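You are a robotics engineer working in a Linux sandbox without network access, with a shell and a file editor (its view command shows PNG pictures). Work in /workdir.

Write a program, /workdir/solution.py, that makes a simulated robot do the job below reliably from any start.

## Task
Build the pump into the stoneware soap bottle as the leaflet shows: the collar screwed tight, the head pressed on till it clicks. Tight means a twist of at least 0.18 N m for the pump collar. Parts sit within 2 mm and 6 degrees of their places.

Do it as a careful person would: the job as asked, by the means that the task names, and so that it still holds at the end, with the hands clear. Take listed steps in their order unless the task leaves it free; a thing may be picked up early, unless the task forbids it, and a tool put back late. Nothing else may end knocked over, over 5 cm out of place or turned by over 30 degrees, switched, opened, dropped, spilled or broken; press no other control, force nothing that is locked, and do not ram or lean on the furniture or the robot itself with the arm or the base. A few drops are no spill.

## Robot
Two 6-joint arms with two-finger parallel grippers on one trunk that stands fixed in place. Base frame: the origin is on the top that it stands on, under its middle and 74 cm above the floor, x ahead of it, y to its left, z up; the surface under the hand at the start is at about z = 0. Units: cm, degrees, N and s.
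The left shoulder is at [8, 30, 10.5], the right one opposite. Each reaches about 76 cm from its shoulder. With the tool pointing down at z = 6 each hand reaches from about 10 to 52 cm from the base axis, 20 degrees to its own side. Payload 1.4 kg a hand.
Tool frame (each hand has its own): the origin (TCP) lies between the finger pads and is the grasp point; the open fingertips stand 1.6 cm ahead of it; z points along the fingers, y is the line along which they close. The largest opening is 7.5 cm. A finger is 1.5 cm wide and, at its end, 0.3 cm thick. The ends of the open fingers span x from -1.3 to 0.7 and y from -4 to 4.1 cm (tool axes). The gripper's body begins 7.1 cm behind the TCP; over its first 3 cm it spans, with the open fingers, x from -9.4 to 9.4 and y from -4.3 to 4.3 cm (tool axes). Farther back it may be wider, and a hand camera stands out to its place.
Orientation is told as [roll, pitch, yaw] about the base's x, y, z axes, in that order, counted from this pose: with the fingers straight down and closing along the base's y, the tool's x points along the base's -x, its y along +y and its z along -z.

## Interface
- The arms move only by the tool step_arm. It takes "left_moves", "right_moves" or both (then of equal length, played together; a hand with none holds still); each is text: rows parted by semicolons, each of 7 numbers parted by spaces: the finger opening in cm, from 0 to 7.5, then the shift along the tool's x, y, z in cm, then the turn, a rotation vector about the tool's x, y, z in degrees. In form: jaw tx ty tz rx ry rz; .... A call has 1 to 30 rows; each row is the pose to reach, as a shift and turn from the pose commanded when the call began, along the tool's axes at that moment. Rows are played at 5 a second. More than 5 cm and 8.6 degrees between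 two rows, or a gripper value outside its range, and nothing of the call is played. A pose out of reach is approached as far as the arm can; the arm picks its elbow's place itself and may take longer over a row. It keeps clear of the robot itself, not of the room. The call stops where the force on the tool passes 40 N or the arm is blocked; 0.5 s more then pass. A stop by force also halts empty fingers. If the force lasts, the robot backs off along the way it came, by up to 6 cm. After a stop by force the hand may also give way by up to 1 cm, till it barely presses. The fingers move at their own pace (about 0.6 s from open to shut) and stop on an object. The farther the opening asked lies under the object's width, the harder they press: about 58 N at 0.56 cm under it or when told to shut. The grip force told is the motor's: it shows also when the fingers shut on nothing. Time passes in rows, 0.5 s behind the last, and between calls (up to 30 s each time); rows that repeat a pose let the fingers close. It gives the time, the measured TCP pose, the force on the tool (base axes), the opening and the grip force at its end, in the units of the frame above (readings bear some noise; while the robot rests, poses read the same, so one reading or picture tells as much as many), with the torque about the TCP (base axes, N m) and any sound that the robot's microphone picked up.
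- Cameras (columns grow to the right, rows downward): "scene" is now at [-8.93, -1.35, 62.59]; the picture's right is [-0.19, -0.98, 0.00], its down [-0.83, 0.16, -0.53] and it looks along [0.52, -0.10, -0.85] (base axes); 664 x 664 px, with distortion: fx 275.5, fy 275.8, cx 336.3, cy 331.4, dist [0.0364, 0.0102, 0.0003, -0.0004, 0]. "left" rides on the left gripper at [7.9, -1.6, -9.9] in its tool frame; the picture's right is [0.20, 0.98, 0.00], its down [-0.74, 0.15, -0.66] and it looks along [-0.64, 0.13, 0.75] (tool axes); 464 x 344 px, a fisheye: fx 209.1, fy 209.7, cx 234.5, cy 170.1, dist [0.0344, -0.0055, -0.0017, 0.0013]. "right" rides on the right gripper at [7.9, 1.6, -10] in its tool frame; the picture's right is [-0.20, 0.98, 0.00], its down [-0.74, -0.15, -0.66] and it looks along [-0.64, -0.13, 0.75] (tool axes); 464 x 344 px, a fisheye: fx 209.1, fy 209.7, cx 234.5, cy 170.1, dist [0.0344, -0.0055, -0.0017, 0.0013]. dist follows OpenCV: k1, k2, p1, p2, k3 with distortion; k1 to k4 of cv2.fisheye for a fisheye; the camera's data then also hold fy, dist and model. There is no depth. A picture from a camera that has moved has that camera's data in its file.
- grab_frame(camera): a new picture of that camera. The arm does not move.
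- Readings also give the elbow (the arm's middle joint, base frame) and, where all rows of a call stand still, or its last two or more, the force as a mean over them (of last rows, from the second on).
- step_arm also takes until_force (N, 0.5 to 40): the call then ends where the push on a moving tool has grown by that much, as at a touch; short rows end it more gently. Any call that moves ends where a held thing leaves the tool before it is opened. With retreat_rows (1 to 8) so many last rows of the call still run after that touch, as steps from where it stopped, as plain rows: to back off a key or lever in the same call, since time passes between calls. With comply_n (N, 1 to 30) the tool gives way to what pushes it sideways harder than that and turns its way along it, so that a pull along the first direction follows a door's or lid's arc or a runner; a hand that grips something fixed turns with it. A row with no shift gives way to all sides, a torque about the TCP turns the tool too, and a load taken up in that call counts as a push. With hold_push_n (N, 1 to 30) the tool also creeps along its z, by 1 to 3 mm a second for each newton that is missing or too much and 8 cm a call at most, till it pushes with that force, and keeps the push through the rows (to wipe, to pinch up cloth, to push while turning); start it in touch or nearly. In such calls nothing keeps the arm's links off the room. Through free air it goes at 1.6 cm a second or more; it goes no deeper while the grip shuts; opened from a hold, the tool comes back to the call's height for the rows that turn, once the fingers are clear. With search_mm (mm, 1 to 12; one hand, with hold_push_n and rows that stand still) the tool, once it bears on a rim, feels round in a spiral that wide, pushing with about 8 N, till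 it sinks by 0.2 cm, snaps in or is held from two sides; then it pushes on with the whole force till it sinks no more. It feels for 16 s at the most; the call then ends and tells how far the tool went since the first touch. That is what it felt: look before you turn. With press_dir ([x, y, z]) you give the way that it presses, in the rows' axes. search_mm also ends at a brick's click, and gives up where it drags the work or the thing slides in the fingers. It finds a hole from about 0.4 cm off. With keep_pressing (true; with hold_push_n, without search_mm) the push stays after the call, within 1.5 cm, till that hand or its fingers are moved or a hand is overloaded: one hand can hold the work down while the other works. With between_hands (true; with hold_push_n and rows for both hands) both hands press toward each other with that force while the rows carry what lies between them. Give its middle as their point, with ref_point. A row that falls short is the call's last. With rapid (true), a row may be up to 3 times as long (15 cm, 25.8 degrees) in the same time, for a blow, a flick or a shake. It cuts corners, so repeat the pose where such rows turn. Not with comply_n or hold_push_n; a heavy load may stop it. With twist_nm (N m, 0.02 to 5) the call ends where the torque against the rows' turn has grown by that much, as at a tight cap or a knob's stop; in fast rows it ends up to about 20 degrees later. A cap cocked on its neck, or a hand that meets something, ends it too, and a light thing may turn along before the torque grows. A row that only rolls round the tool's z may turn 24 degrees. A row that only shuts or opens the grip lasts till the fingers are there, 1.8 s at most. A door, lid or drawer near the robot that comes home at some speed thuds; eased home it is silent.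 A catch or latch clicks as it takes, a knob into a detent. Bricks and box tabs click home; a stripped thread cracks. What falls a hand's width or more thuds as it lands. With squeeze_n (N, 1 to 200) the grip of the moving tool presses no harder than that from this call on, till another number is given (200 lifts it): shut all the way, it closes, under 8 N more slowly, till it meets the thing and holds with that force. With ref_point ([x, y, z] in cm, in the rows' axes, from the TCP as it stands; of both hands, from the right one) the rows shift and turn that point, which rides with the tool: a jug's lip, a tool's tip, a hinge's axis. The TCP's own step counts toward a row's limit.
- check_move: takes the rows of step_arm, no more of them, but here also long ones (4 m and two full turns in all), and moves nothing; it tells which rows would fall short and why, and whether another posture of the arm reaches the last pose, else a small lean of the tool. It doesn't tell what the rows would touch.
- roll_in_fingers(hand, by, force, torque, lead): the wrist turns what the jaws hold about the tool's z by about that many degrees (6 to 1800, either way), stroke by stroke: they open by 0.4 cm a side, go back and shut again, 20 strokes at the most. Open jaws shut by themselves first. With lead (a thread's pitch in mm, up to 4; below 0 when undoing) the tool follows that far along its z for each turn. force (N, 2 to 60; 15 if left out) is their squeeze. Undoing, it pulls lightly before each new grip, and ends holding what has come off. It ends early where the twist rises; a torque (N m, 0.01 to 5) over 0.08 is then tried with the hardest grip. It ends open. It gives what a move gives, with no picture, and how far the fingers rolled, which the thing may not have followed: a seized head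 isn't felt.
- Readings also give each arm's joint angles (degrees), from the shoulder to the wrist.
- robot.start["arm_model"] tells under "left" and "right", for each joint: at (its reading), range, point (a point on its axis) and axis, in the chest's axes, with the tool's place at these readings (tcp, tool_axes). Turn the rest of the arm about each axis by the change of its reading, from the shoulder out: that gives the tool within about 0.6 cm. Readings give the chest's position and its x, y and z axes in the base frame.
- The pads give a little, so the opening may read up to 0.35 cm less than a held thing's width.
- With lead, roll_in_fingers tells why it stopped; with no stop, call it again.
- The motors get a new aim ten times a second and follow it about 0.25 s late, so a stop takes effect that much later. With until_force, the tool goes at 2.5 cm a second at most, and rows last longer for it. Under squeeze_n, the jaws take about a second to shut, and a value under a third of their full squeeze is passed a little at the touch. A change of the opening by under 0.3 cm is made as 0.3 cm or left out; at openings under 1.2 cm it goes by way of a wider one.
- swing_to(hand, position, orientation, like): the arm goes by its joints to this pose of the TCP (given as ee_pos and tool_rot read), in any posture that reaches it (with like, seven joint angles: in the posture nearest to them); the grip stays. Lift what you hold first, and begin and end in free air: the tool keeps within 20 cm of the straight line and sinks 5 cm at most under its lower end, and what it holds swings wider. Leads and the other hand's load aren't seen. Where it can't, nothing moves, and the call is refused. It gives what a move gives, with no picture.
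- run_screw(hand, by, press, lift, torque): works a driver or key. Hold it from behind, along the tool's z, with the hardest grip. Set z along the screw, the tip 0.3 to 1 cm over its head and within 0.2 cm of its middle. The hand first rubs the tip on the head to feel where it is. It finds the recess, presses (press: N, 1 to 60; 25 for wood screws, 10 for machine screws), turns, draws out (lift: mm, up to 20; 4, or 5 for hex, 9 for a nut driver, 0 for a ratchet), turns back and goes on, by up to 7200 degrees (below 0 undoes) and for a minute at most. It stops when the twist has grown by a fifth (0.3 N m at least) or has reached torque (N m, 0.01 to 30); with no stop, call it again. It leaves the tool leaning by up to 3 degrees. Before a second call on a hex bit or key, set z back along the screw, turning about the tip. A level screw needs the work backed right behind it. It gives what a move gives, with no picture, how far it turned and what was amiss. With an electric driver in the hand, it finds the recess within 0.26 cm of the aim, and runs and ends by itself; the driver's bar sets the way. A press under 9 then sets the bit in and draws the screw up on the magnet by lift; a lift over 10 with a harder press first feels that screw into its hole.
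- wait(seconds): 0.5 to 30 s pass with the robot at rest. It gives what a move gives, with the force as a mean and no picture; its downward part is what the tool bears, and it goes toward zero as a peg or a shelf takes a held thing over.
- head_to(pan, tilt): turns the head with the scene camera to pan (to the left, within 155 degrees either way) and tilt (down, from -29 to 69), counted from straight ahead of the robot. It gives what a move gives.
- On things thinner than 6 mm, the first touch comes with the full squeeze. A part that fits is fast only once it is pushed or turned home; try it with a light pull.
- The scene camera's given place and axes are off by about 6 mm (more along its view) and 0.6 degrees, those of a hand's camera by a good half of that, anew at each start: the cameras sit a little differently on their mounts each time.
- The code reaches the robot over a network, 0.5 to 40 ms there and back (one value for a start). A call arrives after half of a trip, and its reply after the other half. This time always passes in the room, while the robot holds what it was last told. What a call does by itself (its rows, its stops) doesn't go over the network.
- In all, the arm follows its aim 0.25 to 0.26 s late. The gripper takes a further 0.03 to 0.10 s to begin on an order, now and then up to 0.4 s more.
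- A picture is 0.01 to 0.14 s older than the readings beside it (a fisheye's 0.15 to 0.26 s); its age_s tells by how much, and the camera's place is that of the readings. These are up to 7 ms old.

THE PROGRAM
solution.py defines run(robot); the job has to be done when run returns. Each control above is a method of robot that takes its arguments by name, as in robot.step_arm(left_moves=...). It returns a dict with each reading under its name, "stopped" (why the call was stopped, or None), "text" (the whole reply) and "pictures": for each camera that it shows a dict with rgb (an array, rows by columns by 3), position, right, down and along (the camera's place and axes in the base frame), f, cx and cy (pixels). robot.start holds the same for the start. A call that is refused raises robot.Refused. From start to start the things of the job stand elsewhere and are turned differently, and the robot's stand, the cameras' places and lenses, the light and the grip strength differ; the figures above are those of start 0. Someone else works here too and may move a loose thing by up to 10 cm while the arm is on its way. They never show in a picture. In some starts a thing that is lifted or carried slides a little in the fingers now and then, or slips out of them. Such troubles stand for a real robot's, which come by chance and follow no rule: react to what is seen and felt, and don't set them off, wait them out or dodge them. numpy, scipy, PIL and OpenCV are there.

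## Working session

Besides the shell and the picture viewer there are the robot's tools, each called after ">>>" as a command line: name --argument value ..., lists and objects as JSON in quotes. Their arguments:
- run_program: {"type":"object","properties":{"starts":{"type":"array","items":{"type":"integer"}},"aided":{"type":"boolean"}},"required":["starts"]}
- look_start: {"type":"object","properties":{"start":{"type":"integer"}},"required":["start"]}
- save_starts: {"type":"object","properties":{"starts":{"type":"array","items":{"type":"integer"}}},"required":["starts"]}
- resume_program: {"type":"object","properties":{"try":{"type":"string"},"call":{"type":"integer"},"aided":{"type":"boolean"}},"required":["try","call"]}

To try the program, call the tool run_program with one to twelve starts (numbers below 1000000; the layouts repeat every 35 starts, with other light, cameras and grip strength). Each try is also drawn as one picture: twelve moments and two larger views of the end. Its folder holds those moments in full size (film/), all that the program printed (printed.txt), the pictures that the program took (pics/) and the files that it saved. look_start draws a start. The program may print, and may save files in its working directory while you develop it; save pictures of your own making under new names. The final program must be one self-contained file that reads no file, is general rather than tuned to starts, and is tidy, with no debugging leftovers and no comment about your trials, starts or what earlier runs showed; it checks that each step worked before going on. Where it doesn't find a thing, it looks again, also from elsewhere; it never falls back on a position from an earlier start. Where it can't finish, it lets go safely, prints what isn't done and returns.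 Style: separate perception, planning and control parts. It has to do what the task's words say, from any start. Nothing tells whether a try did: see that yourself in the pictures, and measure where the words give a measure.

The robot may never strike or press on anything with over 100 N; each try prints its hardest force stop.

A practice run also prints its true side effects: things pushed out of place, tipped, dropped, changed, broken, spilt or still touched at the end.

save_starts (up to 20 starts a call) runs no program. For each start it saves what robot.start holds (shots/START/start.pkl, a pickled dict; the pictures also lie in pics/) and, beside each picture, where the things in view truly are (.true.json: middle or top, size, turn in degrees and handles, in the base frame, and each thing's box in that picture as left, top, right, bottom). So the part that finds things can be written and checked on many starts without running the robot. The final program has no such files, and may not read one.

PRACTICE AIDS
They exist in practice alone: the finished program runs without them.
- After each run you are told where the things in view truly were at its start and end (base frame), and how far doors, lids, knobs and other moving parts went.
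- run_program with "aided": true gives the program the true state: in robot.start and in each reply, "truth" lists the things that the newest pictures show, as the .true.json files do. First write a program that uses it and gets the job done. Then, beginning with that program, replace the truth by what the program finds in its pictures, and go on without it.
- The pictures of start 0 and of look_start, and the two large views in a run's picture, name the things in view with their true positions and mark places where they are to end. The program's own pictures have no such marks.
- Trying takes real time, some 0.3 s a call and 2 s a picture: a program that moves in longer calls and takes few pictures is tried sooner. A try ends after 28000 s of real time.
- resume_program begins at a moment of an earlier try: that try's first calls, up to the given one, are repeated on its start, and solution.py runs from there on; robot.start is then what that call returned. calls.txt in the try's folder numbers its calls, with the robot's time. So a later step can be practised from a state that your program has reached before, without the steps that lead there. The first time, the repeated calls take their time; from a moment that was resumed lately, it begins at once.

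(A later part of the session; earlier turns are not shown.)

```bash
cd /workdir && wc -l src/*.py dev/*.py && cat dev/build.sh dev/g.sh dev/sum.sh && free -m && ps aux --sort=-%mem | head -5
```

```text
   179 src/10_geometry.py
   196 src/20_shapes.py
   253 src/30_vision.py
    93 src/31_kinds.py
   107 src/32_calibration.py
   229 src/34_eyes.py
   453 src/36_finder.py
   177 src/40_planning.py
    36 src/42_survey.py
   284 src/44_grasps.py
   276 src/50_control.py
   549 src/60_work.py
   200 src/70_job.py
    32 dev/aided.py
   104 dev/core.py
    22 dev/e2.py
    25 dev/e3.py
    18 dev/e4.py
    25 dev/e5.py
    23 dev/e6.py
    21 dev/e7.py
    28 dev/e8.py
    19 dev/e9.py
   136 dev/harness.py
    48 dev/kin.py
    49 dev/loc.py
    15 dev/mont.py
    45 dev/s1.py
    19 dev/s2.py
    35 dev/shape.py
    24 dev/truth.py
    53 dev/vis.py
    19 dev/x1.py
    37 dev/x2.py
    19 dev/x3.py
    97 dev/xlib.py
  3945 total
#!/bin/sh
cd /workdir && cat src/*.py "$@" > solution.py && python3 -m py_compile solution.py
#!/bin/sh
# g.sh run pattern width count
grep "$2" /workdir/runs/$1/log.txt | grep -v "None \['stops so far: [0-9]*'\]" | sed 's/  */ /g; s/\[ /[/g; s/(call [0-9]*) //' | cut -c1-${3:-170} | head -${4:-25}
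#!/bin/sh
# one line a run: dips by part, sayings, real time
for d in /workdir/runs/$1*; do
  printf "%s dips" ${d##*_}; for p in spring piston collar head; do printf " %s" $(grep -c "dipped $p" $d/log.txt); done
  printf " gates %s twist %s " $(grep -c "] gate" $d/log.txt) $(grep "tighten turn" $d/log.txt | tail -1 | sed 's/.*twist \([^ ]*\) holder \([^ ]*\).*/\1\/\2/')
  grep "END TRUE \(gasket\|ball\|spring\|collar\|head\)" $d/log.txt | sed 's/.*origin \[ *[^ ]* *[^ ]* *\([^] ]*\) *\].*/\1/' | tr '\n' ' '
  grep -c "snap" $d/log.txt | tr '\n' ' '; tail -1 $d/log.txt | sed 's/.*real/real/; s/ cpu.*//'
done
               total        used        free      shared  buff/cache   available
Mem:            3984         311        3737          13         118        3673
Swap:              0           0           0
USER       PID %CPU %MEM    VSZ   RSS TTY      STAT START   TIME COMMAND
root         1  0.5  0.3  67504 15324 ?        S<Ll 04:58   4:26 /process_api --firecracker-init --addr 0.0.0.0:2024 --max-ws-buffer-size 32768 --block-local-connections --log-vsock-port 5002 --control-vsock-port 5001 --listen-vsock-port 2024 --tcp-readiness-only --auth-required
agent     5561  0.0  0.1   7112  4192 ?        R    19:09   0:00 ps aux --sort=-%mem
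agent      446  0.0  0.0   6080  3444 ?        Ss   04:58   0:01 bash /dev/fd/3
```

```bash
cd /workdir && cat src/60_work.py
```

```text
# ======================================================================================
# CONTROL 2: getting about, taking parts and putting them in
# ======================================================================================


def note(*words):
    pass


class Mover:
    """Takes the hands from place to place."""

    def __init__(self, link, eyes, finder):
        self.link, self.arms, self.eyes, self.finder = link, link.arms, eyes, finder
        self.room, self.things = eyes.room, eyes.room.things
        self.planner = Planner(self.room, self.arms)
        self.watcher = None

    def other(self, arm):
        return self.arms[OTHER[arm.hand]]

    def posture(self, arm, tool, margin=-2):
        q = self.planner.joints(arm.hand, tool, margin)
        if q is None:
            raise Trouble(f"the {arm.hand} arm does not reach")
        return q

    def _drive(self, arm, goal, need):
        """Follows a route with this much room, if there is one; tells whether the arm arrived."""
        if not self.room.steadied and self.finder.bottle_has_moved():
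            raise Trouble("the bottle has been moved")
        if not arm.counted:
            arm.recount()
        route = self.planner.route(arm.hand, goal, need) if self.planner.clearance(arm.hand, goal) > 0.3 else None
        return bool(route) and arm.follow(route, pace=2.8 if arm.held else 3.5, hold=2)

    def travel(self, arm, goal):
        for need in (2.0, 2.0, 1.2, 0.6):
            if self._drive(arm, goal, need):
                return
            note("no way", arm.hand, need, self.planner.clearance(arm.hand, goal), self.planner.clearance(arm.hand, arm.angles))
            if not self.room.steadied:
                self.park(self.other(arm))
        raise Trouble(f"the {arm.hand} arm finds no way")

    def park(self, arm):
        rest = self.planner.rest(arm.hand)
        if arm is self.watcher:
            self.watcher = None
        return np.abs(arm.angles - rest).max() < 3 or self._drive(arm, rest, 2.0) or self._drive(arm, rest, 0.8)

    def make_room(self, arm, tools, gap):
        """Parks the other arm if it is near any of these poses."""
        figures = [arm.figure(self.posture(arm, tool), gap) for tool in tools]
        if min(spheres_apart(figure.spheres, self.other(arm).standing.spheres) for figure in figures) < 6:
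            self.park(self.other(arm))

    def withdraw(self, arm):
        """Takes a hand straight out of a tight place: upwards, or backwards where that is roomier."""
        def roominess(way):
            postures = [self.planner.joints(arm.hand, shifted(arm.tool, way * far), -2) for far in (0.7, 1.5, 3)]
            return sum(-9 if q is None else min(1, self.planner.clearance(arm.hand, q)) for q in postures)

        for _ in range(5):
            if self.planner.clearance(arm.hand, arm.angles) > 1.2:
                return
            way = UP if arm.held else max((UP, -arm.tool[:3, 2]), key=roominess)
            if not arm.line(shifted(arm.tool, way * 3)):
                return

    def look_at(self, arm, points, distances, elevations, skip=(), earlier=()):
        """A picture that has some points in plain view, from another side than the earlier ones; or None."""
        target, screens = points.mean(0), [self.other(arm).standing, *self.room.obstacles(skip)]

        def cost(spot):
            q, eye = spot
            turn = min([60] + [angle_between(eye - target, picture.eye - target) for picture in earlier])
            return sweep(q - arm.angles) - 200 * self.planner.view(arm.hand, q, points, screens).mean() - 1.5 * turn

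        spots = self.planner.lookouts(arm.hand, target, distances, elevations, 2.0, 16)
        if not spots:
            return None
        self.travel(arm, min(spots, key=cost)[0])
        return self.eyes.look(arm.hand)

    def post(self, arm, target, tall, tools):
        """Sends the other hand to where its camera sees the target from the side while arm takes these poses."""
        other, self.watcher = self.other(arm), None
        figures = [arm.figure(self.posture(arm, tool)) for tool in tools]
        goal = self.planner.post(other.hand, target, tall, figures, min(8, 3 + self.link.crowdings))
        if goal is None:
            self.park(other)
        else:
            if self.planner.clearance(other.hand, goal) < 2:
                self.park(arm)
            self.travel(other, goal)
            other.relax()
            self.watcher = other

    def pictures(self, arm):
        self.link.call("wait", seconds=0.5)
        return [self.eyes.look(each.hand) for each in (self.watcher, arm) if each]


class Handler(Mover):
    """Takes parts, passes them from hand to hand and sets them down."""

    GRIP_GAUGE = np.diag(1 / np.array([0.1, 0.1, 0.09, 2, 2, 2]))

    def __init__(self, link, eyes, finder):
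        super().__init__(link, eyes, finder)
        self.grasps = Grasps(self.planner)

    def shut_on(self, arm, name, pinch, squeeze=None):
        arm.fingers(pinch.jaw, squeeze or pinch.squeeze, 8)
        if abs(arm.gap - pinch.width) > 0.45:
            arm.fingers(pinch.width + 1.3, 200)
            raise Missed(f"the fingers did not get hold of the {name}")

    def examine(self, thing):
        """Looks at a loose part from close by till it is clear how it lies."""
        points, pictures = apply(thing.pose, thing.kind.shell), []
        arm = self.arms["left" if points[:, 1].mean() > 0 else "right"]
        self.park(self.other(arm))
        near = 10.5 + thing.kind.radius * 0.7
        for _ in range(4):
            picture = (self.look_at(arm, points, (near, near + 4), (35, 75), [thing], pictures)
                       or self.look_at(arm, points, (near + 4, near + 14), (30, 90), [thing], pictures))
            if picture is None:
                return
            pictures.append(picture)
            sure = self.finder.confirm(thing, pictures)
            if sure is None:
                raise Lost(f"the {thing.kind.name} is not where it was seen", pictures)
            if sure:
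                return

    def grip(self, step):
        """Shuts a hand on a part where it lies; gives that arm and its way."""
        thing = self.things[step.name]
        self.link.sounds.clear()
        self.examine(thing)
        way = self.grasps.way(step, thing)
        if way is None:
            raise Lost(f"no hand can get at the {step.name}")
        note("way", step, way)
        arm = self.arms[way.hand]
        self.make_room(arm, [thing.pose @ way.hold], way.opening)
        arm.fingers(way.opening, 200)
        self.travel(arm, self.posture(arm, shifted(thing.pose @ way.hold, UP * way.rise)))
        for _ in range(3):
            picture = self.eyes.look(arm.hand)
            if not self.finder.refine(thing, picture):
                raise Lost(f"the {step.name} is not where it was seen", [picture])
            tool = thing.pose @ way.hold
            if np.linalg.norm(arm.miss(shifted(tool, UP * way.rise), PAD)[:2]) < 0.45:
                break
            arm.line(shifted(tool, UP * way.rise))
        arm.line(shifted(tool, UP * 0.35))
        arm.settle(tool, PAD, self.GRIP_GAUGE)
        if way.pinch.overhang < 0.1:
            arm.dip(0.3)
            arm.relax()
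        note("before grip", step, arm, tool)
        self.shut_on(arm, step.name, way.pinch)
        note("gripped", step, arm, tool)
        arm.hold(thing, way.pinch)
        return arm, way

    def take(self, step):
        arm, way = self.grip(step)
        thing, lying = arm.held, arm.held.pose
        arm.line(shifted(arm.tool, UP * (way.rise + 1)))
        self.withdraw(arm)
        if arm.gap < way.pinch.jaw + 0.12:
            self.eyes.sight(arm, [self.eyes.look(arm.hand)], True)
            if thing.support < 0.3:
                arm.release().pose = lying
                arm.fingers(way.opening, 200)
                raise Missed(f"the {step.name} has not come up with the fingers")
        return arm

    def sight(self, arm, unsure=False):
        self.eyes.sight(arm, self.pictures(arm), unsure)

    def hand_over(self, giver, step):
        """Passes the held part to the other hand, which grips it from its other end."""
        taker, thing, self.watcher = self.other(giver), giver.held, None
        self.sight(giver, True)
        plan = self.grasps.handover(step, giver.hand, giver.pinch, inverse(thing.seat))
        if plan is None:
            self.set_down(giver)
            raise Trouble(f"the {step.name} can't be passed to the other hand")
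        note("handover", plan.cost, plan.place[:3, 3])
        self.make_room(giver, [plan.place @ inverse(thing.seat)], giver.gap)
        self.travel(giver, self.posture(giver, plan.place @ inverse(thing.seat)))
        taker.fingers(plan.pinch.width + 1.2, 200)
        self.travel(taker, self.posture(taker, backed(thing.pose @ plan.hold, 4)))
        self.watcher = taker
        for distance in (2.2, 0, 0):
            self.sight(giver, distance > 0)
            tool = backed(thing.pose @ plan.hold, distance)
            if np.linalg.norm(difference(tool, taker.tool)[:3]) > 0.6:
                taker.line(tool)
            taker.settle(tool, PAD, self.GRIP_GAUGE / (1 + distance / 2))
        note("before grip", step, taker, tool)
        self.shut_on(taker, step.name, plan.pinch)
        note("gripped", step, taker, tool)
        taker.hold(giver.release(), plan.pinch)
        giver.fingers(giver.pinch.width + 0.9, rows=4)
        giver.line(backed(giver.tool, 4))
        self.watcher = giver
        self.sight(taker, True)
        return taker

    def set_down(self, arm):
        """Puts the held part on a free spot of the board."""
        tool = self.grasps.setting_down(arm.hand, arm.held)
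        if tool is None:
            raise Trouble(f"there is no place to put the {arm.held.kind.name}")
        self.make_room(arm, [tool], arm.gap)
        self.travel(arm, self.posture(arm, shifted(tool, UP * 3)))
        arm.line(shifted(tool, UP * 0.3))
        arm.dip(0.45)
        arm.release()
        arm.relax()
        arm.fingers(arm.pinch.width + 1, rows=4)
        arm.line(shifted(arm.tool, UP * 4))

    def ready(self, arm, step):
        """The hand that holds the part well for putting it in, after handovers if need be."""
        for _ in range(3):
            if arm.pinch in step.pinches and self.grasps.fitting(arm.hand, step, inverse(arm.held.seat))[0] < np.inf:
                return arm
            arm = self.hand_over(arm, step)
        self.set_down(arm)
        raise Trouble(f"the {step.name} is held too awkwardly")


class Fitter(Handler):
    """Puts held parts into the bottle."""

    def mouth(self, step):
        guide = self.things[step.guide]
        return apply(guide.pose, UP * guide.kind.shell[:, 2].max())

    def height(self, thing):
        return apply(inverse(self.things["bottle"].pose), thing.position)[2]

    def off_centre(self, thing, step):
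        return np.linalg.norm((thing.position - self.mouth(step))[:2])

    def goal(self, arm, step, height, spin=None):
        """The tool's pose that has the held part in line with its guide, at this height."""
        bottle, mouth = self.things["bottle"], self.mouth(step)
        turn = rot_between(arm.held.axis, bottle.axis) @ arm.held.pose[:3, :3] if spin is None else rot_z(spin)
        return pose(mouth + bottle.axis * (height - (mouth - bottle.position) @ bottle.axis), turn) @ inverse(arm.held.seat)

    def sight_over_bottle(self, arm, unsure=False):
        self.sight(arm, unsure)
        bottle = self.things["bottle"]
        if bottle.points > 60 and bottle.support < 0.2:
            raise BottleLost("the bottle is not where it was")

    def line_up(self, arm, step, gate, hover=0.0, aim=(0, 0, 0), unsure=False):
        """Brings the held part into a gate. With hover, a dip by that much will centre it."""
        height, centre, tolerance = gate
        for attempt in range(7):
            self.sight_over_bottle(arm, unsure and not attempt)
            point = apply(arm.held.seat, UP * centre)
            arc = arm.rates(apply(arm.tool, point))[:, 1]
            goal = shifted(self.goal(arm, step, height), arc[:3] * hover / arc[2] + aim)
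            gauge = arm.gauge(tolerance, 0.25 if hover else max(0.13, 1.5 * tolerance), 1.5 if hover else 2.0)
            note("gate", step, arm, goal, -arm.miss(goal, point)[:3])
            if excess(gauge @ arm.miss(goal, point)).max() < 1 + attempt / 10:
                return
            self.posture(arm, goal, 0)
            arm.settle(goal, point, gauge / 0.9, 6)
        if np.linalg.norm(arm.miss(goal, point)[:3]) > 0.3 + tolerance:
            raise Trouble(f"the {step.name} can't be lined up with the bottle")

    def enter(self, arm, step):
        """Dips the part into a tight opening. Where it rests on the rim instead, it is lifted and aimed anew."""
        rim, (depth, lift) = step.rim[0], (0.8, 1.3) if step.kind is SPRING else (0.55, HOVER)
        arm.line(self.goal(arm, step, rim + HOVER + 0.1))
        for attempt in range(6):
            aim = rot_z(137.5 * attempt)[:, 0] * 0.06 * np.sqrt(max(0, attempt - 1))
            self.line_up(arm, step, step.rim, HOVER, aim)
            arm.dip(self.height(arm.held) - rim + depth)
            if step.kind is HEAD:
                arm.press(PUSH * 8)
            self.sight_over_bottle(arm)
            note("dipped", step, arm, self.height(arm.held) - rim)
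            if self.height(arm.held) < rim - depth + 0.3 and self.off_centre(arm.held, step) < 0.5:
                return
            if step.kind is HEAD:
                arm.relax()
            arm.dip(self.height(arm.held) - rim - lift)
        raise Trouble(f"the {step.name} does not go in")

    def bring(self, arm, step):
        """Carries the held part to the bottle and into its opening, while the other hand watches."""
        _, spin = self.grasps.fitting(arm.hand, step, inverse(arm.held.seat))
        high = step.gates[0][0]
        self.post(arm, self.mouth(step), 2 * step.kind.radius,
                  [self.goal(arm, step, z, spin) for z in (high + 2, step.release, (high + step.release) / 2)])
        if self.watcher and not self.eyes.measure_bottle(self.eyes.look(self.watcher.hand)):
            raise BottleLost("the bottle is not where it was")
        self.travel(arm, self.posture(arm, self.goal(arm, step, high + 1.5, spin)))
        self.sight_over_bottle(arm, True)
        if step.kind is not BALL and angle_between(arm.held.axis, UP) > 15:
            raise Trouble(f"the {step.name} has tipped in the fingers")
        for height in (high, step.release + 0.7):
            self.posture(arm, self.goal(arm, step, height), 1)
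        for gate in step.gates:
            if not arm.line(self.goal(arm, step, gate[0] + 0.1)):
                raise Trouble(f"the {step.name} can't be brought over the bottle")
            self.line_up(arm, step, gate)
        if step.rim:
            self.enter(arm, step)

    def on_stem(self, thing):
        """Whether this is the head and has begun to go on. It must not be lifted then, or the bottle would come along."""
        step = STEPS[-1]
        return (thing.kind is HEAD and self.off_centre(thing, step) < 0.35
                and self.height(thing) < step.rim[0] - 0.2 and angle_between(thing.axis, UP) < 12)

    def press_home(self, arm, step):
        """Presses harder and harder till the part clicks."""
        arm.fingers(0, 45)
        for _ in range(12):
            if {"snap", "click"} & set(self.link.sounds) or self.height(arm.held) < step.seat - 0.4:
                break
            if not arm.press(PUSH * 3.5):
                break
            note("pressed", arm.force, self.height(arm.held))
        arm.relax()
        arm.relax()

    def let_go(self, arm):
        arm.release()
        arm.fingers(arm.pinch.width + 1, 200, 4)
        arm.line(shifted(arm.tool, UP * 3.5))

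    def put_in(self, step, arm):
        """Puts a part in and lets go of it; arm holds it already, or is None. Gives the arm that did it."""
        if self.on_stem(self.things[step.name]):
            arm, _ = self.grip(step)
        else:
            arm = self.ready(arm or self.take(step), step)
            self.bring(arm, step)
        if step.kind is HEAD:
            self.press_home(arm, step)
        elif self.height(arm.held) > step.release + 0.25:
            arm.dip(self.height(arm.held) - step.release)
        self.let_go(arm)
        return arm

    def views_of_mouth(self, arm, step):
        """Sets of pictures of a part's seat: as the hands stand, then from other places close by."""
        yield self.pictures(arm)
        self.watcher, earlier = None, []
        for _ in range(2):
            for viewer in (self.other(arm), arm):
                earlier.append(self.look_at(viewer, self.mouth(step) + 1.5 * CIRCLE, (11, 16), (15, 50),
                                            self.things.values(), list(filter(None, earlier))))
            yield list(filter(None, earlier[-2:]))

    def find_at_mouth(self, part, step, pictures, across):
        """Measures a part in its seat, or else stuck askew at the mouth; tells whether it was found."""
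        for sink in (0.2, 0.8):
            if self.eyes.measure_built(part, pictures, sink, 3, across):
                return True
            part.seat = part.home
        entering = shifted(part.pose, UP * (step.rim[0] - step.seat - 0.3 if step.rim else 0.3))
        at = None if step.kind is BARREL else self.finder.askew(part, entering, self.mouth(step), pictures)
        if at is not None:
            part.pose = at
            part.home = part.seat
        return at is not None

    def look_at_seat(self, arm, step):
        part, across = self.things[step.name], 0.15 if step.kind is GASKET else 0.05
        if not any(self.find_at_mouth(part, step, pictures, across) for pictures in self.views_of_mouth(arm, step)):
            raise Lost(f"the {step.name} is not to be seen in its place")
        off, rise = np.linalg.norm(part.seat[:2, 3]), part.seat[2, 3] - step.seat
        note("seat", step, off, rise, angle_between(part.seat[:3, 2], UP))
        if off > 0.3 + across or rise > 0.2 or angle_between(part.seat[:3, 2], UP) > 6:
            raise Trouble(f"the {step.name} does not sit in its place")

    def look_inside(self, arm, step):
        if "thud" in self.link.sounds:
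            self.link.sounds.clear()
            raise Lost(f"the {step.name} was heard to fall")
        for viewer in (arm, self.other(arm), arm):
            picture = self.look_at(viewer, self.mouth(step)[None], (8.5, 14), (85, 90), [self.things["barrel"]])
            if picture:
                self.eyes.measure(self.eyes.assembly(), [picture])
                lodged = self.finder.lodged_spring(picture) if step.kind is SPRING else None
                if lodged is not None:
                    self.things[step.name].pose = lodged
                    raise Trouble("the spring has lodged in the barrel's mouth")
                if self.finder.is_inside(step.kind, picture):
                    return
            self.park(viewer)
        raise Lost(f"the {step.name} is not to be seen in the barrel")


class Screwer(Fitter):
    """Screws the collar down."""

    LEFT_OVER = 70  # degrees of thread that are left for the hand that tightens
    TWIST = 0.42  # N m, well over what counts as tight, since the readings are rough

    def swivel(self, arm, start, angle, **options):
        """Turns the tool on about the bottle's axis till it is at this angle from start, anticlockwise
        from above. With the collar in its fingers it follows the thread."""
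        foot, turn = self.things["bottle"].position, difference(arm.tool, start)[5]
        lead = UP * THREAD_PITCH / 360 * (arm.jaw == 0)
        return arm.follow([self.posture(arm, shifted(turned(start, rot_z(each), foot), lead * each))
                           for each in np.linspace(turn, angle, int(abs(angle - turn) / 6.5) + 2)[1:]], 3, **options)

    def collar_grip(self, step, plan, turn=0.0):
        return pose(self.things[step.name].position) @ step.pinch.hold(plan.spin - turn, plan.lean)

    def thread_left(self, arm, step):
        """By how many degrees the collar has still to turn, going by its height."""
        collar = self.things[step.name]
        if not self.eyes.measure_built(collar, self.pictures(arm), 0.15, 1):
            raise Trouble("the collar is not to be seen on the bottle")
        note("stroke", step, arm, self.height(collar))
        return (self.height(collar) - COLLAR_TIGHT) / THREAD_PITCH * 360

    def grip_collar(self, arm, step, plan):
        tool = self.collar_grip(step, plan)
        if np.abs(difference(tool, arm.tool)).max() > 0.6:
            arm.line(tool)
        arm.settle(tool, PAD, np.diag(1 / np.array([0.1, 0.1, 0.2, 1.5, 1.5, 5])), 5)
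        self.shut_on(arm, step.name, step.pinch, 40)
        return arm.tool

    def swing_back(self, arm, step, plan):
        turn = wrap(heading(self.collar_grip(step, plan)[:3, 1]) - heading(arm.tool[:3, 1]))
        self.swivel(arm, arm.tool, turn)

    def run_down(self, step):
        """Turns the collar nearly home in long strokes, bearing down on it to keep the bottle still."""
        plan = self.grasps.spinning(step)
        if plan is None:
            return
        arm, opening = self.arms[plan.hand], step.pinch.width + 1.2
        self.post(arm, self.things[step.name].position + UP, 2,
                  [shifted(self.collar_grip(step, plan, share * plan.angle), UP * rise)
                   for share, rise in ((0, 4), (0, 0), (0.25, 0), (0.75, 0), (1, 0), (1, 4), (0.5, 0))])
        arm.fingers(opening, 200)
        self.travel(arm, self.posture(arm, shifted(self.collar_grip(step, plan), UP * 3.5)))
        lefts = [self.thread_left(arm, step)]
        while lefts[-1] > self.LEFT_OVER + 25 and (len(lefts) < 6 or lefts[-6] - lefts[-1] > 1.5 * plan.angle):
            start, angle = self.grip_collar(arm, step, plan), min(plan.angle, lefts[-1] - self.LEFT_OVER)
            arm.press(PUSH * 14)
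            self.swivel(arm, start, -angle, wrench=PUSH * 14)
            arm.relax()
            arm.fingers(opening)
            self.swing_back(arm, step, plan)
            lefts.append(self.thread_left(arm, step))
        arm.line(shifted(arm.tool, UP * 3.5))

    def twist(self, arm):
        """The torque on a hand about the bottle's axis."""
        lever = (arm.position - self.things["bottle"].position) / 100
        return arm.moment[2] + np.cross(lever, arm.force)[2]

    def steady(self, holder, tool):
        """Takes hold of the bottle's body."""
        bottle = self.things["bottle"]
        offset = tool[:3, 3] - bottle.position
        holder.fingers(7.5, 200)
        self.travel(holder, self.posture(holder, backed(tool, 5)))
        for distance in (2.5, 0):
            self.eyes.measure(self.eyes.assembly(), self.pictures(holder))
            tool = pose(bottle.position + offset, tool[:3, :3])
            holder.line(backed(tool, distance))
        holder.settle(tool, PAD, self.GRIP_GAUGE / 1.5)
        self.shut_on(holder, "bottle", BODY_PINCH)
        self.room.steadied = holder

    def unsteady(self):
        holder, self.room.steadied = self.room.steadied, None
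        holder.relax()
        holder.fingers(7.5, 200, 4)
        holder.line(backed(holder.tool, 5))

    def twist_stroke(self, arm, holder, start, longest):
        """Turns the collar step by step, both arms braced for the torque; tells whether it got tight."""
        braced = turn = firm = twist = 0
        for _ in range(2 * longest):
            if turn >= longest:
                break
            turn = -difference(arm.tool, start)[5] + (3 if twist < 0.12 else 1)
            if not self.swivel(arm, start, -turn, wrench=np.eye(6)[5] * -braced, hold=2):
                break
            twist = self.twist(arm)
            note("tighten", turn, twist, self.twist(holder), arm, holder, start)
            firm += min(twist, -self.twist(holder)) > 0.7 * self.TWIST
            if twist >= self.TWIST or firm > 7:
                return True
            if twist > max(0.12, braced):
                holder.press(np.eye(6)[5] * (twist - braced), 1)
                braced = twist
        return False

    def tighten(self, step):
        """Turns the collar tight with one hand while the other holds the bottle."""
        plan, hold = self.grasps.tightening(step) or (None, None)
        if plan is None:
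            raise Trouble("the hands can't get at the bottle and the collar together")
        arm, opening = self.arms[plan.hand], step.pinch.width + 1.2
        holder, self.watcher = self.other(arm), None
        note("tightening", plan, hold)
        self.park(holder)
        arm.fingers(opening, 200)
        self.travel(arm, self.posture(arm, backed(self.collar_grip(step, plan), 4)))
        self.watcher = arm
        self.steady(holder, hold)
        self.watcher = holder
        left, tight = self.thread_left(arm, step), False
        for _ in range(int((max(left, 0) + 200) / plan.angle) + 1):
            tight = self.twist_stroke(arm, holder, self.grip_collar(arm, step, plan), plan.angle)
            for _ in range(2):
                arm.relax()
                holder.relax()
            arm.fingers(opening)
            if tight:
                break
            self.swing_back(arm, step, plan)
            self.thread_left(arm, step)
        arm.line(backed(arm.tool, 4))
        self.unsteady()
        if not tight:
            raise Trouble("the collar does not get tight")
        return arm

    def screw(self, step):
        self.run_down(step)
        arm = self.tighten(step)
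        if self.thread_left(arm, step) > 200:
            raise Trouble("the collar has stuck before it is home")
```

```bash
cd /workdir && cat src/70_job.py src/44_grasps.py src/42_survey.py
```

```text
# ======================================================================================
# THE JOB: the leaflet's steps in their order, each checked and tried again if it failed
# ======================================================================================


class Job:
    ATTEMPTS = 15
    HEAD_TURNS = [(0, 58), (15, 50), (-15, 50), (0, 66)]

    def __init__(self, robot):
        self.link = Link(robot)
        self.arms, self.eyes = self.link.arms, Eyes(self.link)
        self.room = self.finder = self.worker = None
        self.to_do = [step.name for step in STEPS]
        self.released = None  # the step's part and its arm, once it has been let go over the bottle

    def _scene_pictures(self):
        """The first picture of the scene camera, then new ones with the head turned."""
        yield self.link.robot.start["pictures"]["scene"]
        for pan, tilt in self.HEAD_TURNS:
            self.link.call("head_to", pan=pan, tilt=tilt)
            yield self.link.call("grab_frame", camera="scene")["pictures"]["scene"]

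    def get_bearings(self):
        """Finds the board, the leaflet and the bottle."""
        for data in self._scene_pictures():
            picture = Picture(data)
            picture.screens = [arm.standing for arm in self.arms.values()]
            board = self.eyes.find_board(picture)
            if board:
                self.room = self.eyes.room = Room(board)
                self.finder, picture = Finder(self.eyes), self.eyes.develop("scene", data)
                self.finder.find_leaflet(picture)
                if self.finder.find_bottle(picture):
                    self.worker = Screwer(self.link, self.eyes, self.finder)
                    return
        raise Trouble("the board with the bottle is not to be seen")

    def _insist(self, move, *arguments):
        """Tries a move again if the bottle was moved meanwhile; tells whether it was made."""
        for _ in range(2):
            try:
                move(*arguments)
                return True
            except Slipped:
                raise
            except Trouble as trouble:
                print(trouble)
        return False

    def park(self):
        for arm in self.arms.values():
            self._insist(self.worker.park, arm)

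    def survey(self, arm):
        """Pictures of a hand's side of the table from several directions."""
        pictures = [self.eyes.look(arm.hand) for q in survey_postures(self.worker.planner, arm.hand, 3)
                    if self._insist(self.worker.travel, arm, q)]
        self._insist(self.worker.park, arm)
        return pictures

    def take_stock(self, pictures):
        """Finds the parts in these pictures. The gasket and the ball are first taken to be on their pegs."""
        things = self.room.things
        for name in self.to_do:
            things.pop(name, None)
        for kind in PEG_SEATS:
            self.room.expect_on_peg(kind)
        for kind in LOOKS:
            if kind.name not in things:
                self.finder.find(kind, pictures)

    def prepare(self):
        """Learns how the arms differ from their readings, and where the parts are."""
        for hand, arm in self.arms.items():
            self.eyes.learn_fingers(self.eyes.develop(hand, self.link.robot.start["pictures"][hand]))
            arm.recount()
        self.park()
        for hand, arm in self.arms.items():
            self.eyes.learn_fingers(self.eyes.look(hand))
            arm.fingers(1.4)
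            self.eyes.learn_fingers(self.eyes.look(hand))
        self.take_stock([self.eyes.look("scene")])
        pictures = [picture for arm in self.arms.values() for picture in self.survey(arm)]
        self.take_stock([self.eyes.look("scene"), *pictures])

    def search(self, step, pictures):
        """Looks for a part with the scene camera, then with each hand's, and last in the bottle or on its peg."""
        self.park()
        pictures = [self.eyes.look("scene"), *pictures]
        for arm in (None, *self.arms.values()):
            pictures += self.survey(arm) if arm else []
            if self.finder.find(step.kind, pictures):
                return
        self.finder.letdowns.clear()
        if self.released:
            self.room.things[step.name], arm = self.released
            self.check(step, arm)
        elif step.kind in PEG_SEATS:
            self.room.expect_on_peg(step.kind)
        else:
            raise Lost(f"the {step.name} is not to be found")

    def holding(self):
        return next((arm for arm in self.arms.values() if arm.held), None)

    def check(self, step, arm):
        """Makes sure that a part which was let go over the bottle sits in its place."""
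        part, bottle = self.room.things[step.name], self.room.things["bottle"]
        self.released = part, arm
        part.ride(bottle)
        seat = pose(UP * step.seat, rot_between(part.seat[:3, 2], UP) @ part.seat[:3, :3])
        part.home, part.seat, part.play = seat, seat, spread([0.05, 0.05, 0.04], [0.3, 0.3, 0])
        self.room.built.append(step.name)
        try:
            if step.kind in (BALL, SPRING):
                self.worker.look_inside(arm, step)
            else:
                self.worker.look_at_seat(arm, step)
        except Trouble:
            self.room.built.remove(step.name)
            raise

    def free_hands(self):
        for arm in sorted(self.arms.values(), key=lambda arm: arm is self.room.steadied):
            arm.relax()
            if arm.held and self.worker.on_stem(arm.held):
                arm.release()
            if arm.held is None and arm.jaw < 0.5:
                arm.fingers(arm.gap + 1.2, 200, 4)
            self.worker.withdraw(arm)
        self.room.steadied = None

    def recover(self, step, trouble):
        """Gets the hands clear after a trouble, and forgets what has turned out wrong."""
        self.free_hands()
        part, letdowns = self.room.things.get(step.name), self.finder.letdowns
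        if isinstance(trouble, BottleLost):
            self.park()
            self.finder.bottle_has_moved()
        elif part is None or self.holding() or step.name in self.room.built:
            return
        elif isinstance(trouble, Slipped):
            if self.worker.off_centre(part, step) < 1.2:
                self.check(step, trouble.arm)
            else:
                del self.room.things[step.name]
        elif isinstance(trouble, (Lost, Missed)):
            letdowns.append(apply(part.pose, part.kind.middle))
            if isinstance(trouble, Lost) or len(letdowns) > 1:
                del self.room.things[step.name]

    def build(self, step):
        trouble, disproofs = None, []
        self.released, self.finder.letdowns, self.link.crowdings = None, [], 0
        for _ in range(self.ATTEMPTS):
            try:
                if trouble:
                    self.recover(step, trouble)
                if step.name not in self.room.things:
                    self.search(step, disproofs)
                if step.name not in self.room.built:
                    self.check(step, self.worker.put_in(step, self.holding()))
                if step.kind is COLLAR:
                    self.worker.screw(step)
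                self.to_do.remove(step.name)
                return
            except Trouble as error:
                print(error)
                trouble = error
                disproofs = disproofs[-2:] + error.pictures if isinstance(error, Lost) else []
        raise Trouble(f"the {step.name} could not be fitted")

    def clear_away(self):
        """Puts down what is still held and takes the hands away."""
        try:
            self.free_hands()
            if self.holding():
                self._insist(self.worker.set_down, self.holding())
        except Slipped as trouble:
            print(trouble)
        self.park()

    def run(self):
        try:
            self.get_bearings()
            self.prepare()
            for step in STEPS:
                self.build(step)
        except Trouble as trouble:
            print(trouble)
        if self.worker:
            self.clear_away()
        print("Not done: " + ", ".join(self.to_do) if self.to_do else "The pump is built.")


def run(robot):
    Job(robot).run()


# ======================================================================================
# PLANNING 2: the steps of the leaflet, and how to take hold of each part for them
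# ======================================================================================

PAD = np.array([0.05, 0, 1.0])  # the middle of a fingertip
PAD_CORNERS = np.array([[0.65, 0, 1.6], [-0.55, 0, 1.6]])


def backed(tool, distance):
    return tool @ pose([0, 0, -distance])


class Pinch:
    """A grip across a part at some height on it. The fingers come from its top (or from its
    bottom) and reach past that height by `overhang`. On rubber they shut no further than `jaw`."""

    def __init__(self, height, width, overhang, squeeze, from_below=False, jaw=0.0):
        self.point, self.width, self.overhang, self.squeeze, self.jaw = UP * height, width, overhang, squeeze, jaw
        self.frame = pose(self.point, rot_x(180 * from_below))

    def hold(self, spin, lean):
        """The tool's pose in the part's frame."""
        axes = tool_axes(spin, lean)
        down = -axes[2]
        pad = PAD + UP * max(0, 0.6 - 0.36 * self.width)
        pad = pad + down * (((PAD_CORNERS - pad) @ down).max() - self.overhang)
        return self.frame @ pose(-axes @ pad, axes)


class Step:
    """A part's way into the bottle. Heights are those of its origin over the bottle's foot.

    pinches: the grips for putting it in, the best first; spare: a grip that leaves room for those.
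    guide: the thing that it is lined up with. gates: where it is lined up on the way down, as
    (height, point of the part to centre, tolerance). rim: where it meets a tight opening, if any."""

    def __init__(self, kind, pinches, spare, guide, gates, rim, release, seat):
        self.kind, self.name, self.pinches, self.pinch, self.spare = kind, kind.name, pinches, pinches[0], spare
        self.guide, self.gates, self.rim, self.release, self.seat = guide, gates, rim, release, seat


HOVER = 0.5  # a part is lined up this far over a tight opening
STEPS = [
    Step(GASKET, [Pinch(0.14, 2.92, overhang, 3, jaw=2.62) for overhang in (0.38, 0.07)],
         Pinch(0.14, 2.92, 0.38, 3, True, 2.62), "bottle", [(11.7, 0, 0.3), (10.76, 0, 0.08)], None, 10.76, 10.43),
    Step(BARREL, [Pinch(9.85, 2.9, 0.55, 15)], Pinch(7.2, 2.14, 0.8, 15, True), "bottle",
         [(12.3, 0, 0.4), (5.5, 5.5, 0.15), (3.8, 6.6, 0.15)], None, 2.2, 1.0),
    Step(BALL, [Pinch(0, 1.2, 0.4, 6)], Pinch(0, 1.2, 0.3, 6, True), "barrel",
         [(13.5, 0, 0.4), (12.5, 0, 0.2)], None, 12.5, 7.6),
    Step(SPRING, [Pinch(1.7, 1.45, 0.55, 4)], Pinch(0.45, 1.45, 0.5, 4, True), "barrel",
         [(13.2, 0, 0.35)], (11.79, 0, 0.07), 11.0, 8.3),
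    Step(PISTON, [Pinch(3.0, 0.98, 0.8, 10)], Pinch(0.45, 1.49, 0.5, 10, True), "barrel",
         [(13.2, 0, 0.35)], (11.79, 0, 0.06), 10.75, 10.45),
    Step(COLLAR, [Pinch(1.6, 3.76, 0.85, 20)], Pinch(0.6, 3.76, 0.6, 20, True), "piston",
         [(15.3, 0, 0.35), (13.0, 2.3, 0.3)], (11.75, 2.3, 0.06), 10.7, 10.14),
    Step(HEAD, [Pinch(1.6, 2.56, 0.6, 20)], Pinch(0.42, 1.7, 0.45, 20, True), "piston",
         [(15.4, 0, 0.3)], (14.0, 0, 0.06), 13.0, 13.0)]
COLLAR_TIGHT, THREAD_PITCH = 9.22, 0.3
BODY_PINCH = Pinch(6, 5.8, 0.6, 28)

Way = namedtuple("Way", "cost hand pinch hold opening rise")
Handover = namedtuple("Handover", "cost pinch hold place")
Strokes = namedtuple("Strokes", "cost hand lean spin angle")


class Grasps:
    """Chooses hand, direction and lean of a grip so that both ends of a carry are within reach."""

    SPINS, LEANS = np.arange(0, 360, 15), np.arange(-120, 121, 7.5)

    def __init__(self, planner):
        self.planner, self.room, self.arms = planner, planner.room, planner.arms

    def strain(self, hand, tools, gap, skip=(), need=0.35):
        """How awkward the worst of these poses is; infinite if one can't be taken."""
        postures = [self.planner.joints(hand, tool, 3) for tool in tools]
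        if any(q is None for q in postures):
            return np.inf
        worst = 0
        for q in postures:
            room = self.planner.clearance(hand, q, gap, skip, others=(), loaded=False)
            if room < need:
                return np.inf
            worst = max(worst, max(0, 12 - self.planner.margin(hand, q)) / 6 + max(0, -42 - q[2]) / 8
                        + 4 * max(0, need + 0.35 - room) + self.planner.crowding(hand, q))
        return worst

    @staticmethod
    def fits(hand, kind, pinch, hold):
        """Whether the fingers can shut on a part without meeting it anywhere else."""
        part = Thing(kind, inverse(hold))
        return apply(part.pose, pinch.point)[2] < 1.55 and all((part.distance(spheres[:, :3]) - spheres[:, 3]).min() > least for spheres, least in
                   ((gripper_spheres(hand, pinch.width), -0.06), (gripper_spheres(hand, pinch.width + 1.2), 0.25)))

    def taking(self, hand, thing, pinch, hold, cost, need):
        """The way to take a part with this hold, or None. For lack of room a grip from the part's side
        may be a shallower one, and a grip from its end may be off the middle of the pads."""
        endwise = abs(hold[2, 2])
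        shifts = [(0, 0, 0)] + [(0, 0, -0.22)] * int(endwise < 0.5) + [(0.38, 0, 0), (-0.38, 0, 0)] * int(endwise > 0.85 and need < 0.1)
        ways = (self._taking(hand, thing, pinch, hold @ pose(shift), cost + any(shift), need) for shift in shifts)
        return next(filter(None, ways), None)

    def _taking(self, hand, thing, pinch, hold, cost, need):
        tool = thing.pose @ hold
        if tool[2, 2] > -0.4 or self.planner.joints(hand, tool, 3) is None or not self.fits(hand, thing.kind, pinch, hold):
            return None
        top = apply(thing.pose, thing.kind.shell)[:, 2].max()
        rise = max(2.2, top - apply(tool, PAD_CORNERS)[:, 2].min() + 1.2)
        cost += abs(tool[2, 1]) * 4 + angle_between(tool[:3, 2], -UP) / 90
        for spare, narrow in ((1.3, 0), (0.8, 1.0)):
            opening = pinch.width + spare
            spheres = gripper_spheres(hand, opening)
            if (thing.distance(apply(shifted(tool, UP * 0.25 * rise), spheres[:, :3])) - spheres[:, 3]).min() < 0.1:
                continue
            strain = self.strain(hand, [shifted(tool, UP * rise * share) for share in (0, 0.4, 1)], opening, [thing], need)
            if strain < np.inf:
                return Way(cost + strain + narrow, hand, pinch, hold, opening, rise)
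        return None

    def fitting(self, hand, step, hold):
        """The least strain of bringing a part held thus into the bottle, and the part's turn for it."""
        foot = self.room.things["bottle"].position
        heights = step.release + 0.7, step.gates[0][0] + 1.5
        return min((self.strain(hand, [pose(foot + UP * z, rot_z(spin)) @ hold for z in heights],
                                step.pinch.width + 1, [self.room.things[step.name]]), spin)
                   for spin in self.SPINS - heading(-hold[:3, 1]) + 90)

    def _fittings(self, hand, step, pinch):
        return {lean: self.fitting(hand, step, pinch.hold(0, lean))[0] if abs(lean) <= 90 else np.inf
                for lean in self.LEANS}

    def way(self, step, thing):
        """The best way to take a loose part, with less room to spare if it has to be; or None.
        Either end of a lying spring may count as its top."""
        lies = [thing.pose]
        if thing.kind is SPRING and abs(thing.axis[2]) < 0.5:
            lies.append(thing.pose @ pose(2 * SPRING.middle, rot_x(180)))
        for need in (0.35, 0.08, -0.15):
            options = []
            for lie in lies:
                thing.pose = lie
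                options.append((self._way(step, thing, need), lie))
            way, thing.pose = min(options, key=lambda option: option[0].cost if option[0] else np.inf)
            if way:
                return way
        return None

    def _way(self, step, thing, need):
        """Straight into the bottle if it can be, else by a handover."""
        best = None
        for pinch in step.pinches:
            for hand in SIDE:
                for (lean, strain), spin in itertools.product(self._fittings(hand, step, pinch).items(), self.SPINS):
                    way = strain < np.inf and self.taking(hand, thing, pinch, pinch.hold(spin, lean), strain, need)
                    if way and (best is None or way.cost < best.cost):
                        best = way
            if best and best.cost < 5.5:
                return best
        spares = [self.taking(hand, thing, pinch, pinch.hold(spin, lean), 3 if pinch is step.spare else 6, need)
                  for hand, pinch, lean, spin in itertools.product(SIDE, (step.spare, *step.pinches), self.LEANS, self.SPINS)]
        for way in sorted(filter(None, spares), key=lambda way: way.cost)[:12]:
            if best and best.cost < way.cost:
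                break
            plan = self.handover(step, way.hand, way.pinch, way.hold)
            if plan and (best is None or way.cost + plan.cost < best.cost):
                best = way._replace(cost=way.cost + plan.cost)
                if plan.cost < 2.5:
                    break
        return best

    def handover(self, step, giver, grip, hold):
        """How the other hand can take a part over in the air, with the other of its two pinches; or None."""
        taker, pinch = OTHER[giver], step.pinch if grip is step.spare else step.spare
        fittings = dict.fromkeys(self.LEANS, 0) if pinch is step.spare else self._fittings(taker, step, pinch)

        def gripper(hand, tool, gap):
            spheres = gripper_spheres(hand, gap)
            return np.column_stack([apply(tool, spheres[:, :3]), 1.25 * spheres[:, 3]])

        giving, options = np.vstack([gripper(giver, hold, grip.width + gap) for gap in (0, 0.8)]), []
        for lean, spin in itertools.product(self.LEANS, self.SPINS):
            new = pinch.hold(spin, lean)
            if fittings[lean] < np.inf and self.fits(taker, step.kind, pinch, new):
                apart = min(spheres_apart(giving, gripper(taker, new, pinch.width + gap)) for gap in (0, 1.2))
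                if apart > 0.15:
                    options.append((fittings[lean] + 6 * max(0, 0.55 - apart), new))
        options, best, random = sorted(options, key=lambda option: option[0])[:40], None, self.planner.random
        held = [self.room.things[step.name]]
        for _ in range(2500 if options else 0):
            axes = tool_axes(random.uniform(0, 360), random.uniform(0, 100)) @ rot_z(random.uniform(0, 360))
            tool = pose(random.uniform([20, -14, 10], [40, 14, 24]), axes)
            if self.planner.joints(giver, tool, 8) is None:
                continue
            place, giving = tool @ inverse(hold), None
            for cost, new in (options[i] for i in random.permutation(len(options))[:12]):
                cost += tool[2, 3] / 25
                if best and cost > best.cost or self.planner.joints(taker, place @ new, 8) is None:
                    continue
                giving = self.strain(giver, [tool, backed(tool, 4)], grip.width, held, 3) if giving is None else giving
                cost += giving + self.strain(taker, [place @ new, backed(place @ new, 4)], pinch.width + 1, held, 3)
                if cost < (best.cost if best else np.inf) and self._arms_apart({giver: tool, taker: place @ new}):
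                    best = Handover(cost, pinch, new, place)
            if best and best.cost < options[0][0] + 0.9:
                break
        return best

    def _arms_apart(self, tools):
        a, b = (self.arms[hand].figure(self.planner.joints(hand, tool)) for hand, tool in tools.items())
        return min(spheres_apart(a.links, b.spheres), spheres_apart(b.links, a.spheres)) > 2.5

    def setting_down(self, hand, thing):
        """The tool's pose that has a held part on a free spot of the board, upright if it can stand."""
        random, best = self.planner.random, (np.inf, None)
        for attempt in range(600):
            lie = rot_y(90) @ rot_z(random.uniform(0, 360)) if thing.kind is BARREL or attempt > 300 else np.eye(3)
            at = pose(apply(self.room.board.pose, random.uniform(-1, 1, 3) * [9, 15, 0]), rot_z(random.uniform(0, 360)) @ lie)
            tool = at @ inverse(thing.seat)
            points = np.vstack([apply(at, thing.kind.shell), apply(tool, PAD_CORNERS)])
            lift = UP * (BOARD_TOP + 0.1 - points[:, 2].min())
            if min(other.distance(points + lift).min() for other in self.room.obstacles([thing])) > 3:
                cost = self.strain(hand, [shifted(tool, lift + UP * z) for z in (0, 4)], self.arms[hand].gap + 1, [thing], 0.3)
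                best = min(best, (cost, shifted(tool, lift)), key=lambda option: option[0])
            if best[0] < 1.5 + attempt / 60:
                break
        return best[1]

    def _collar_grips(self, hand, step, lean):
        """For each direction from which a hand can grip the collar: the strain and the joint angles."""
        collar, table = self.room.things[step.name], {}
        for spin in self.SPINS:
            tool = pose(collar.position) @ step.pinch.hold(spin, lean)
            low = shifted(tool, UP * (COLLAR_TIGHT - apply(inverse(self.room.things["bottle"].pose), collar.position)[2]))
            strain = self.strain(hand, [low, backed(tool, 4)], step.pinch.width + 1.3, need=0.3)
            if strain < np.inf:
                table[spin] = strain, self.planner.joints(hand, tool, -5)
        return table

    def _strokes(self, hand, step, lean, longest):
        table = self._collar_grips(hand, step, lean)
        for spin, (worst, here) in table.items():
            for angle in range(15, longest + 1, 15):
                strain, there = table.get((spin - angle) % 360, (np.inf, here + 99))
                if np.abs(there - here).max() > 40:
                    break
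                worst, here = max(worst, strain), there
                yield Strokes(worst + 2 * longest / angle, hand, lean, spin, angle)

    def spinning(self, step):
        """The best way to run the collar down from above, in long strokes; or None."""
        plans = [plan for hand in SIDE for lean in self.LEANS[abs(self.LEANS) < 50]
                 for plan in self._strokes(hand, step, lean, 120)]
        return min(plans, key=lambda plan: plan.cost + abs(plan.lean) / 15, default=None)

    def tightening(self, step):
        """Short strokes for one hand, and the pose in which the other holds the bottle against them; or None."""
        foot, collar = self.room.things["bottle"].position, self.room.things[step.name].position
        best = np.inf, None
        for hand, holder in OTHER.items():
            holds = []
            for height, lean, spin in itertools.product((5.5, 7.0), np.arange(-85, 86, 10), self.SPINS):
                axes = tool_axes(spin, lean)
                tool = pose(foot + UP * height - axes @ PAD, axes)
                strain = self.strain(holder, [tool, backed(tool, 5)], 7.5, need=0.45)
                if strain < np.inf:
                    spheres = self.arms[holder].figure(self.planner.joints(holder, tool), 7.0).spheres
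                    holds.append((strain, tool, spheres[spheres[:, 3] > 0.3]))
            holds.sort(key=lambda hold: hold[0])
            plans = [plan for lean in np.arange(-80, 81, 10) for plan in self._strokes(hand, step, lean, 30)]
            for plan in sorted(plans):
                if not holds or plan.cost + holds[0][0] > best[0]:
                    break
                tools = [pose(collar) @ step.pinch.hold(plan.spin - turn, plan.lean) for turn in (0, plan.angle)]
                swept = np.vstack([self.arms[hand].figure(self.planner.joints(hand, tool, -5), 5).spheres
                                   for tool in (*tools, *[backed(tool, 4) for tool in tools])])
                for strain, tool, spheres in holds:
                    if plan.cost + strain > best[0]:
                        break
                    apart = spheres_apart(swept, spheres)
                    cost = plan.cost + strain + 2 * max(0, 2.2 - apart)
                    if apart > 1.2 and cost < best[0]:
                        best = cost, (plan, tool)
        return best[1]


def survey_postures(planner, hand, count):
    """Postures from which a hand's camera shows its side of the table from several directions."""
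    room, arm = planner.room, planner.arms[hand]
    grid = np.stack(np.meshgrid(np.arange(-22, 18, 3.0), SIDE[hand] * np.arange(-8, 29, 3.0), [1.5]), -1)
    spots = apply(room.board.pose, grid.reshape(-1, 3))
    options = []
    for _ in range(10):
        for spot in planner.random.permutation(spots)[:14]:
            for q, eye in planner.lookouts(hand, spot, (19, 28), (45, 85), need=3.5, count=1, tries=25):
                figure = arm.figure(q, 1.0)
                if figure.tool[2, 3] < 9:
                    continue
                rays = (spots - eye) @ (figure.tool @ arm.calibration.mount)[:3, :3]
                seen = (np.abs(unit(rays)[:, 1]) < 0.66) & (unit(rays)[:, 2] > 0.55) & ~figure.hides(eye, spots)
                for thing in room.obstacles():
                    seen &= ~thing.hides(eye, spots + UP)
                options.append((q, seen * np.minimum(1, (eye[2] * 24 / (rays ** 2).sum(1))), unit(eye - spots)))
        if len(options) > 70:
            break
    chosen, covered = [], np.zeros(len(spots))

    def gain(option):
        novelty = np.min([np.ones(len(spots))] + [np.maximum(np.linalg.norm(option[2] - old[2], axis=1) / 0.5,
                                                             old[1] == 0) for old in chosen], axis=0)
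        return option[1] * novelty

    while options and len(chosen) < count:
        best = options.pop(int(np.argmax([gain(option) @ np.exp(-covered) for option in options])))
        covered += gain(best)
        chosen.append(best)
    order = [arm.angles]
    while chosen:
        order.append(chosen.pop(int(np.argmin([np.abs(option[0] - order[-1]).max() for option in chosen])))[0])
    return order[1:]
```

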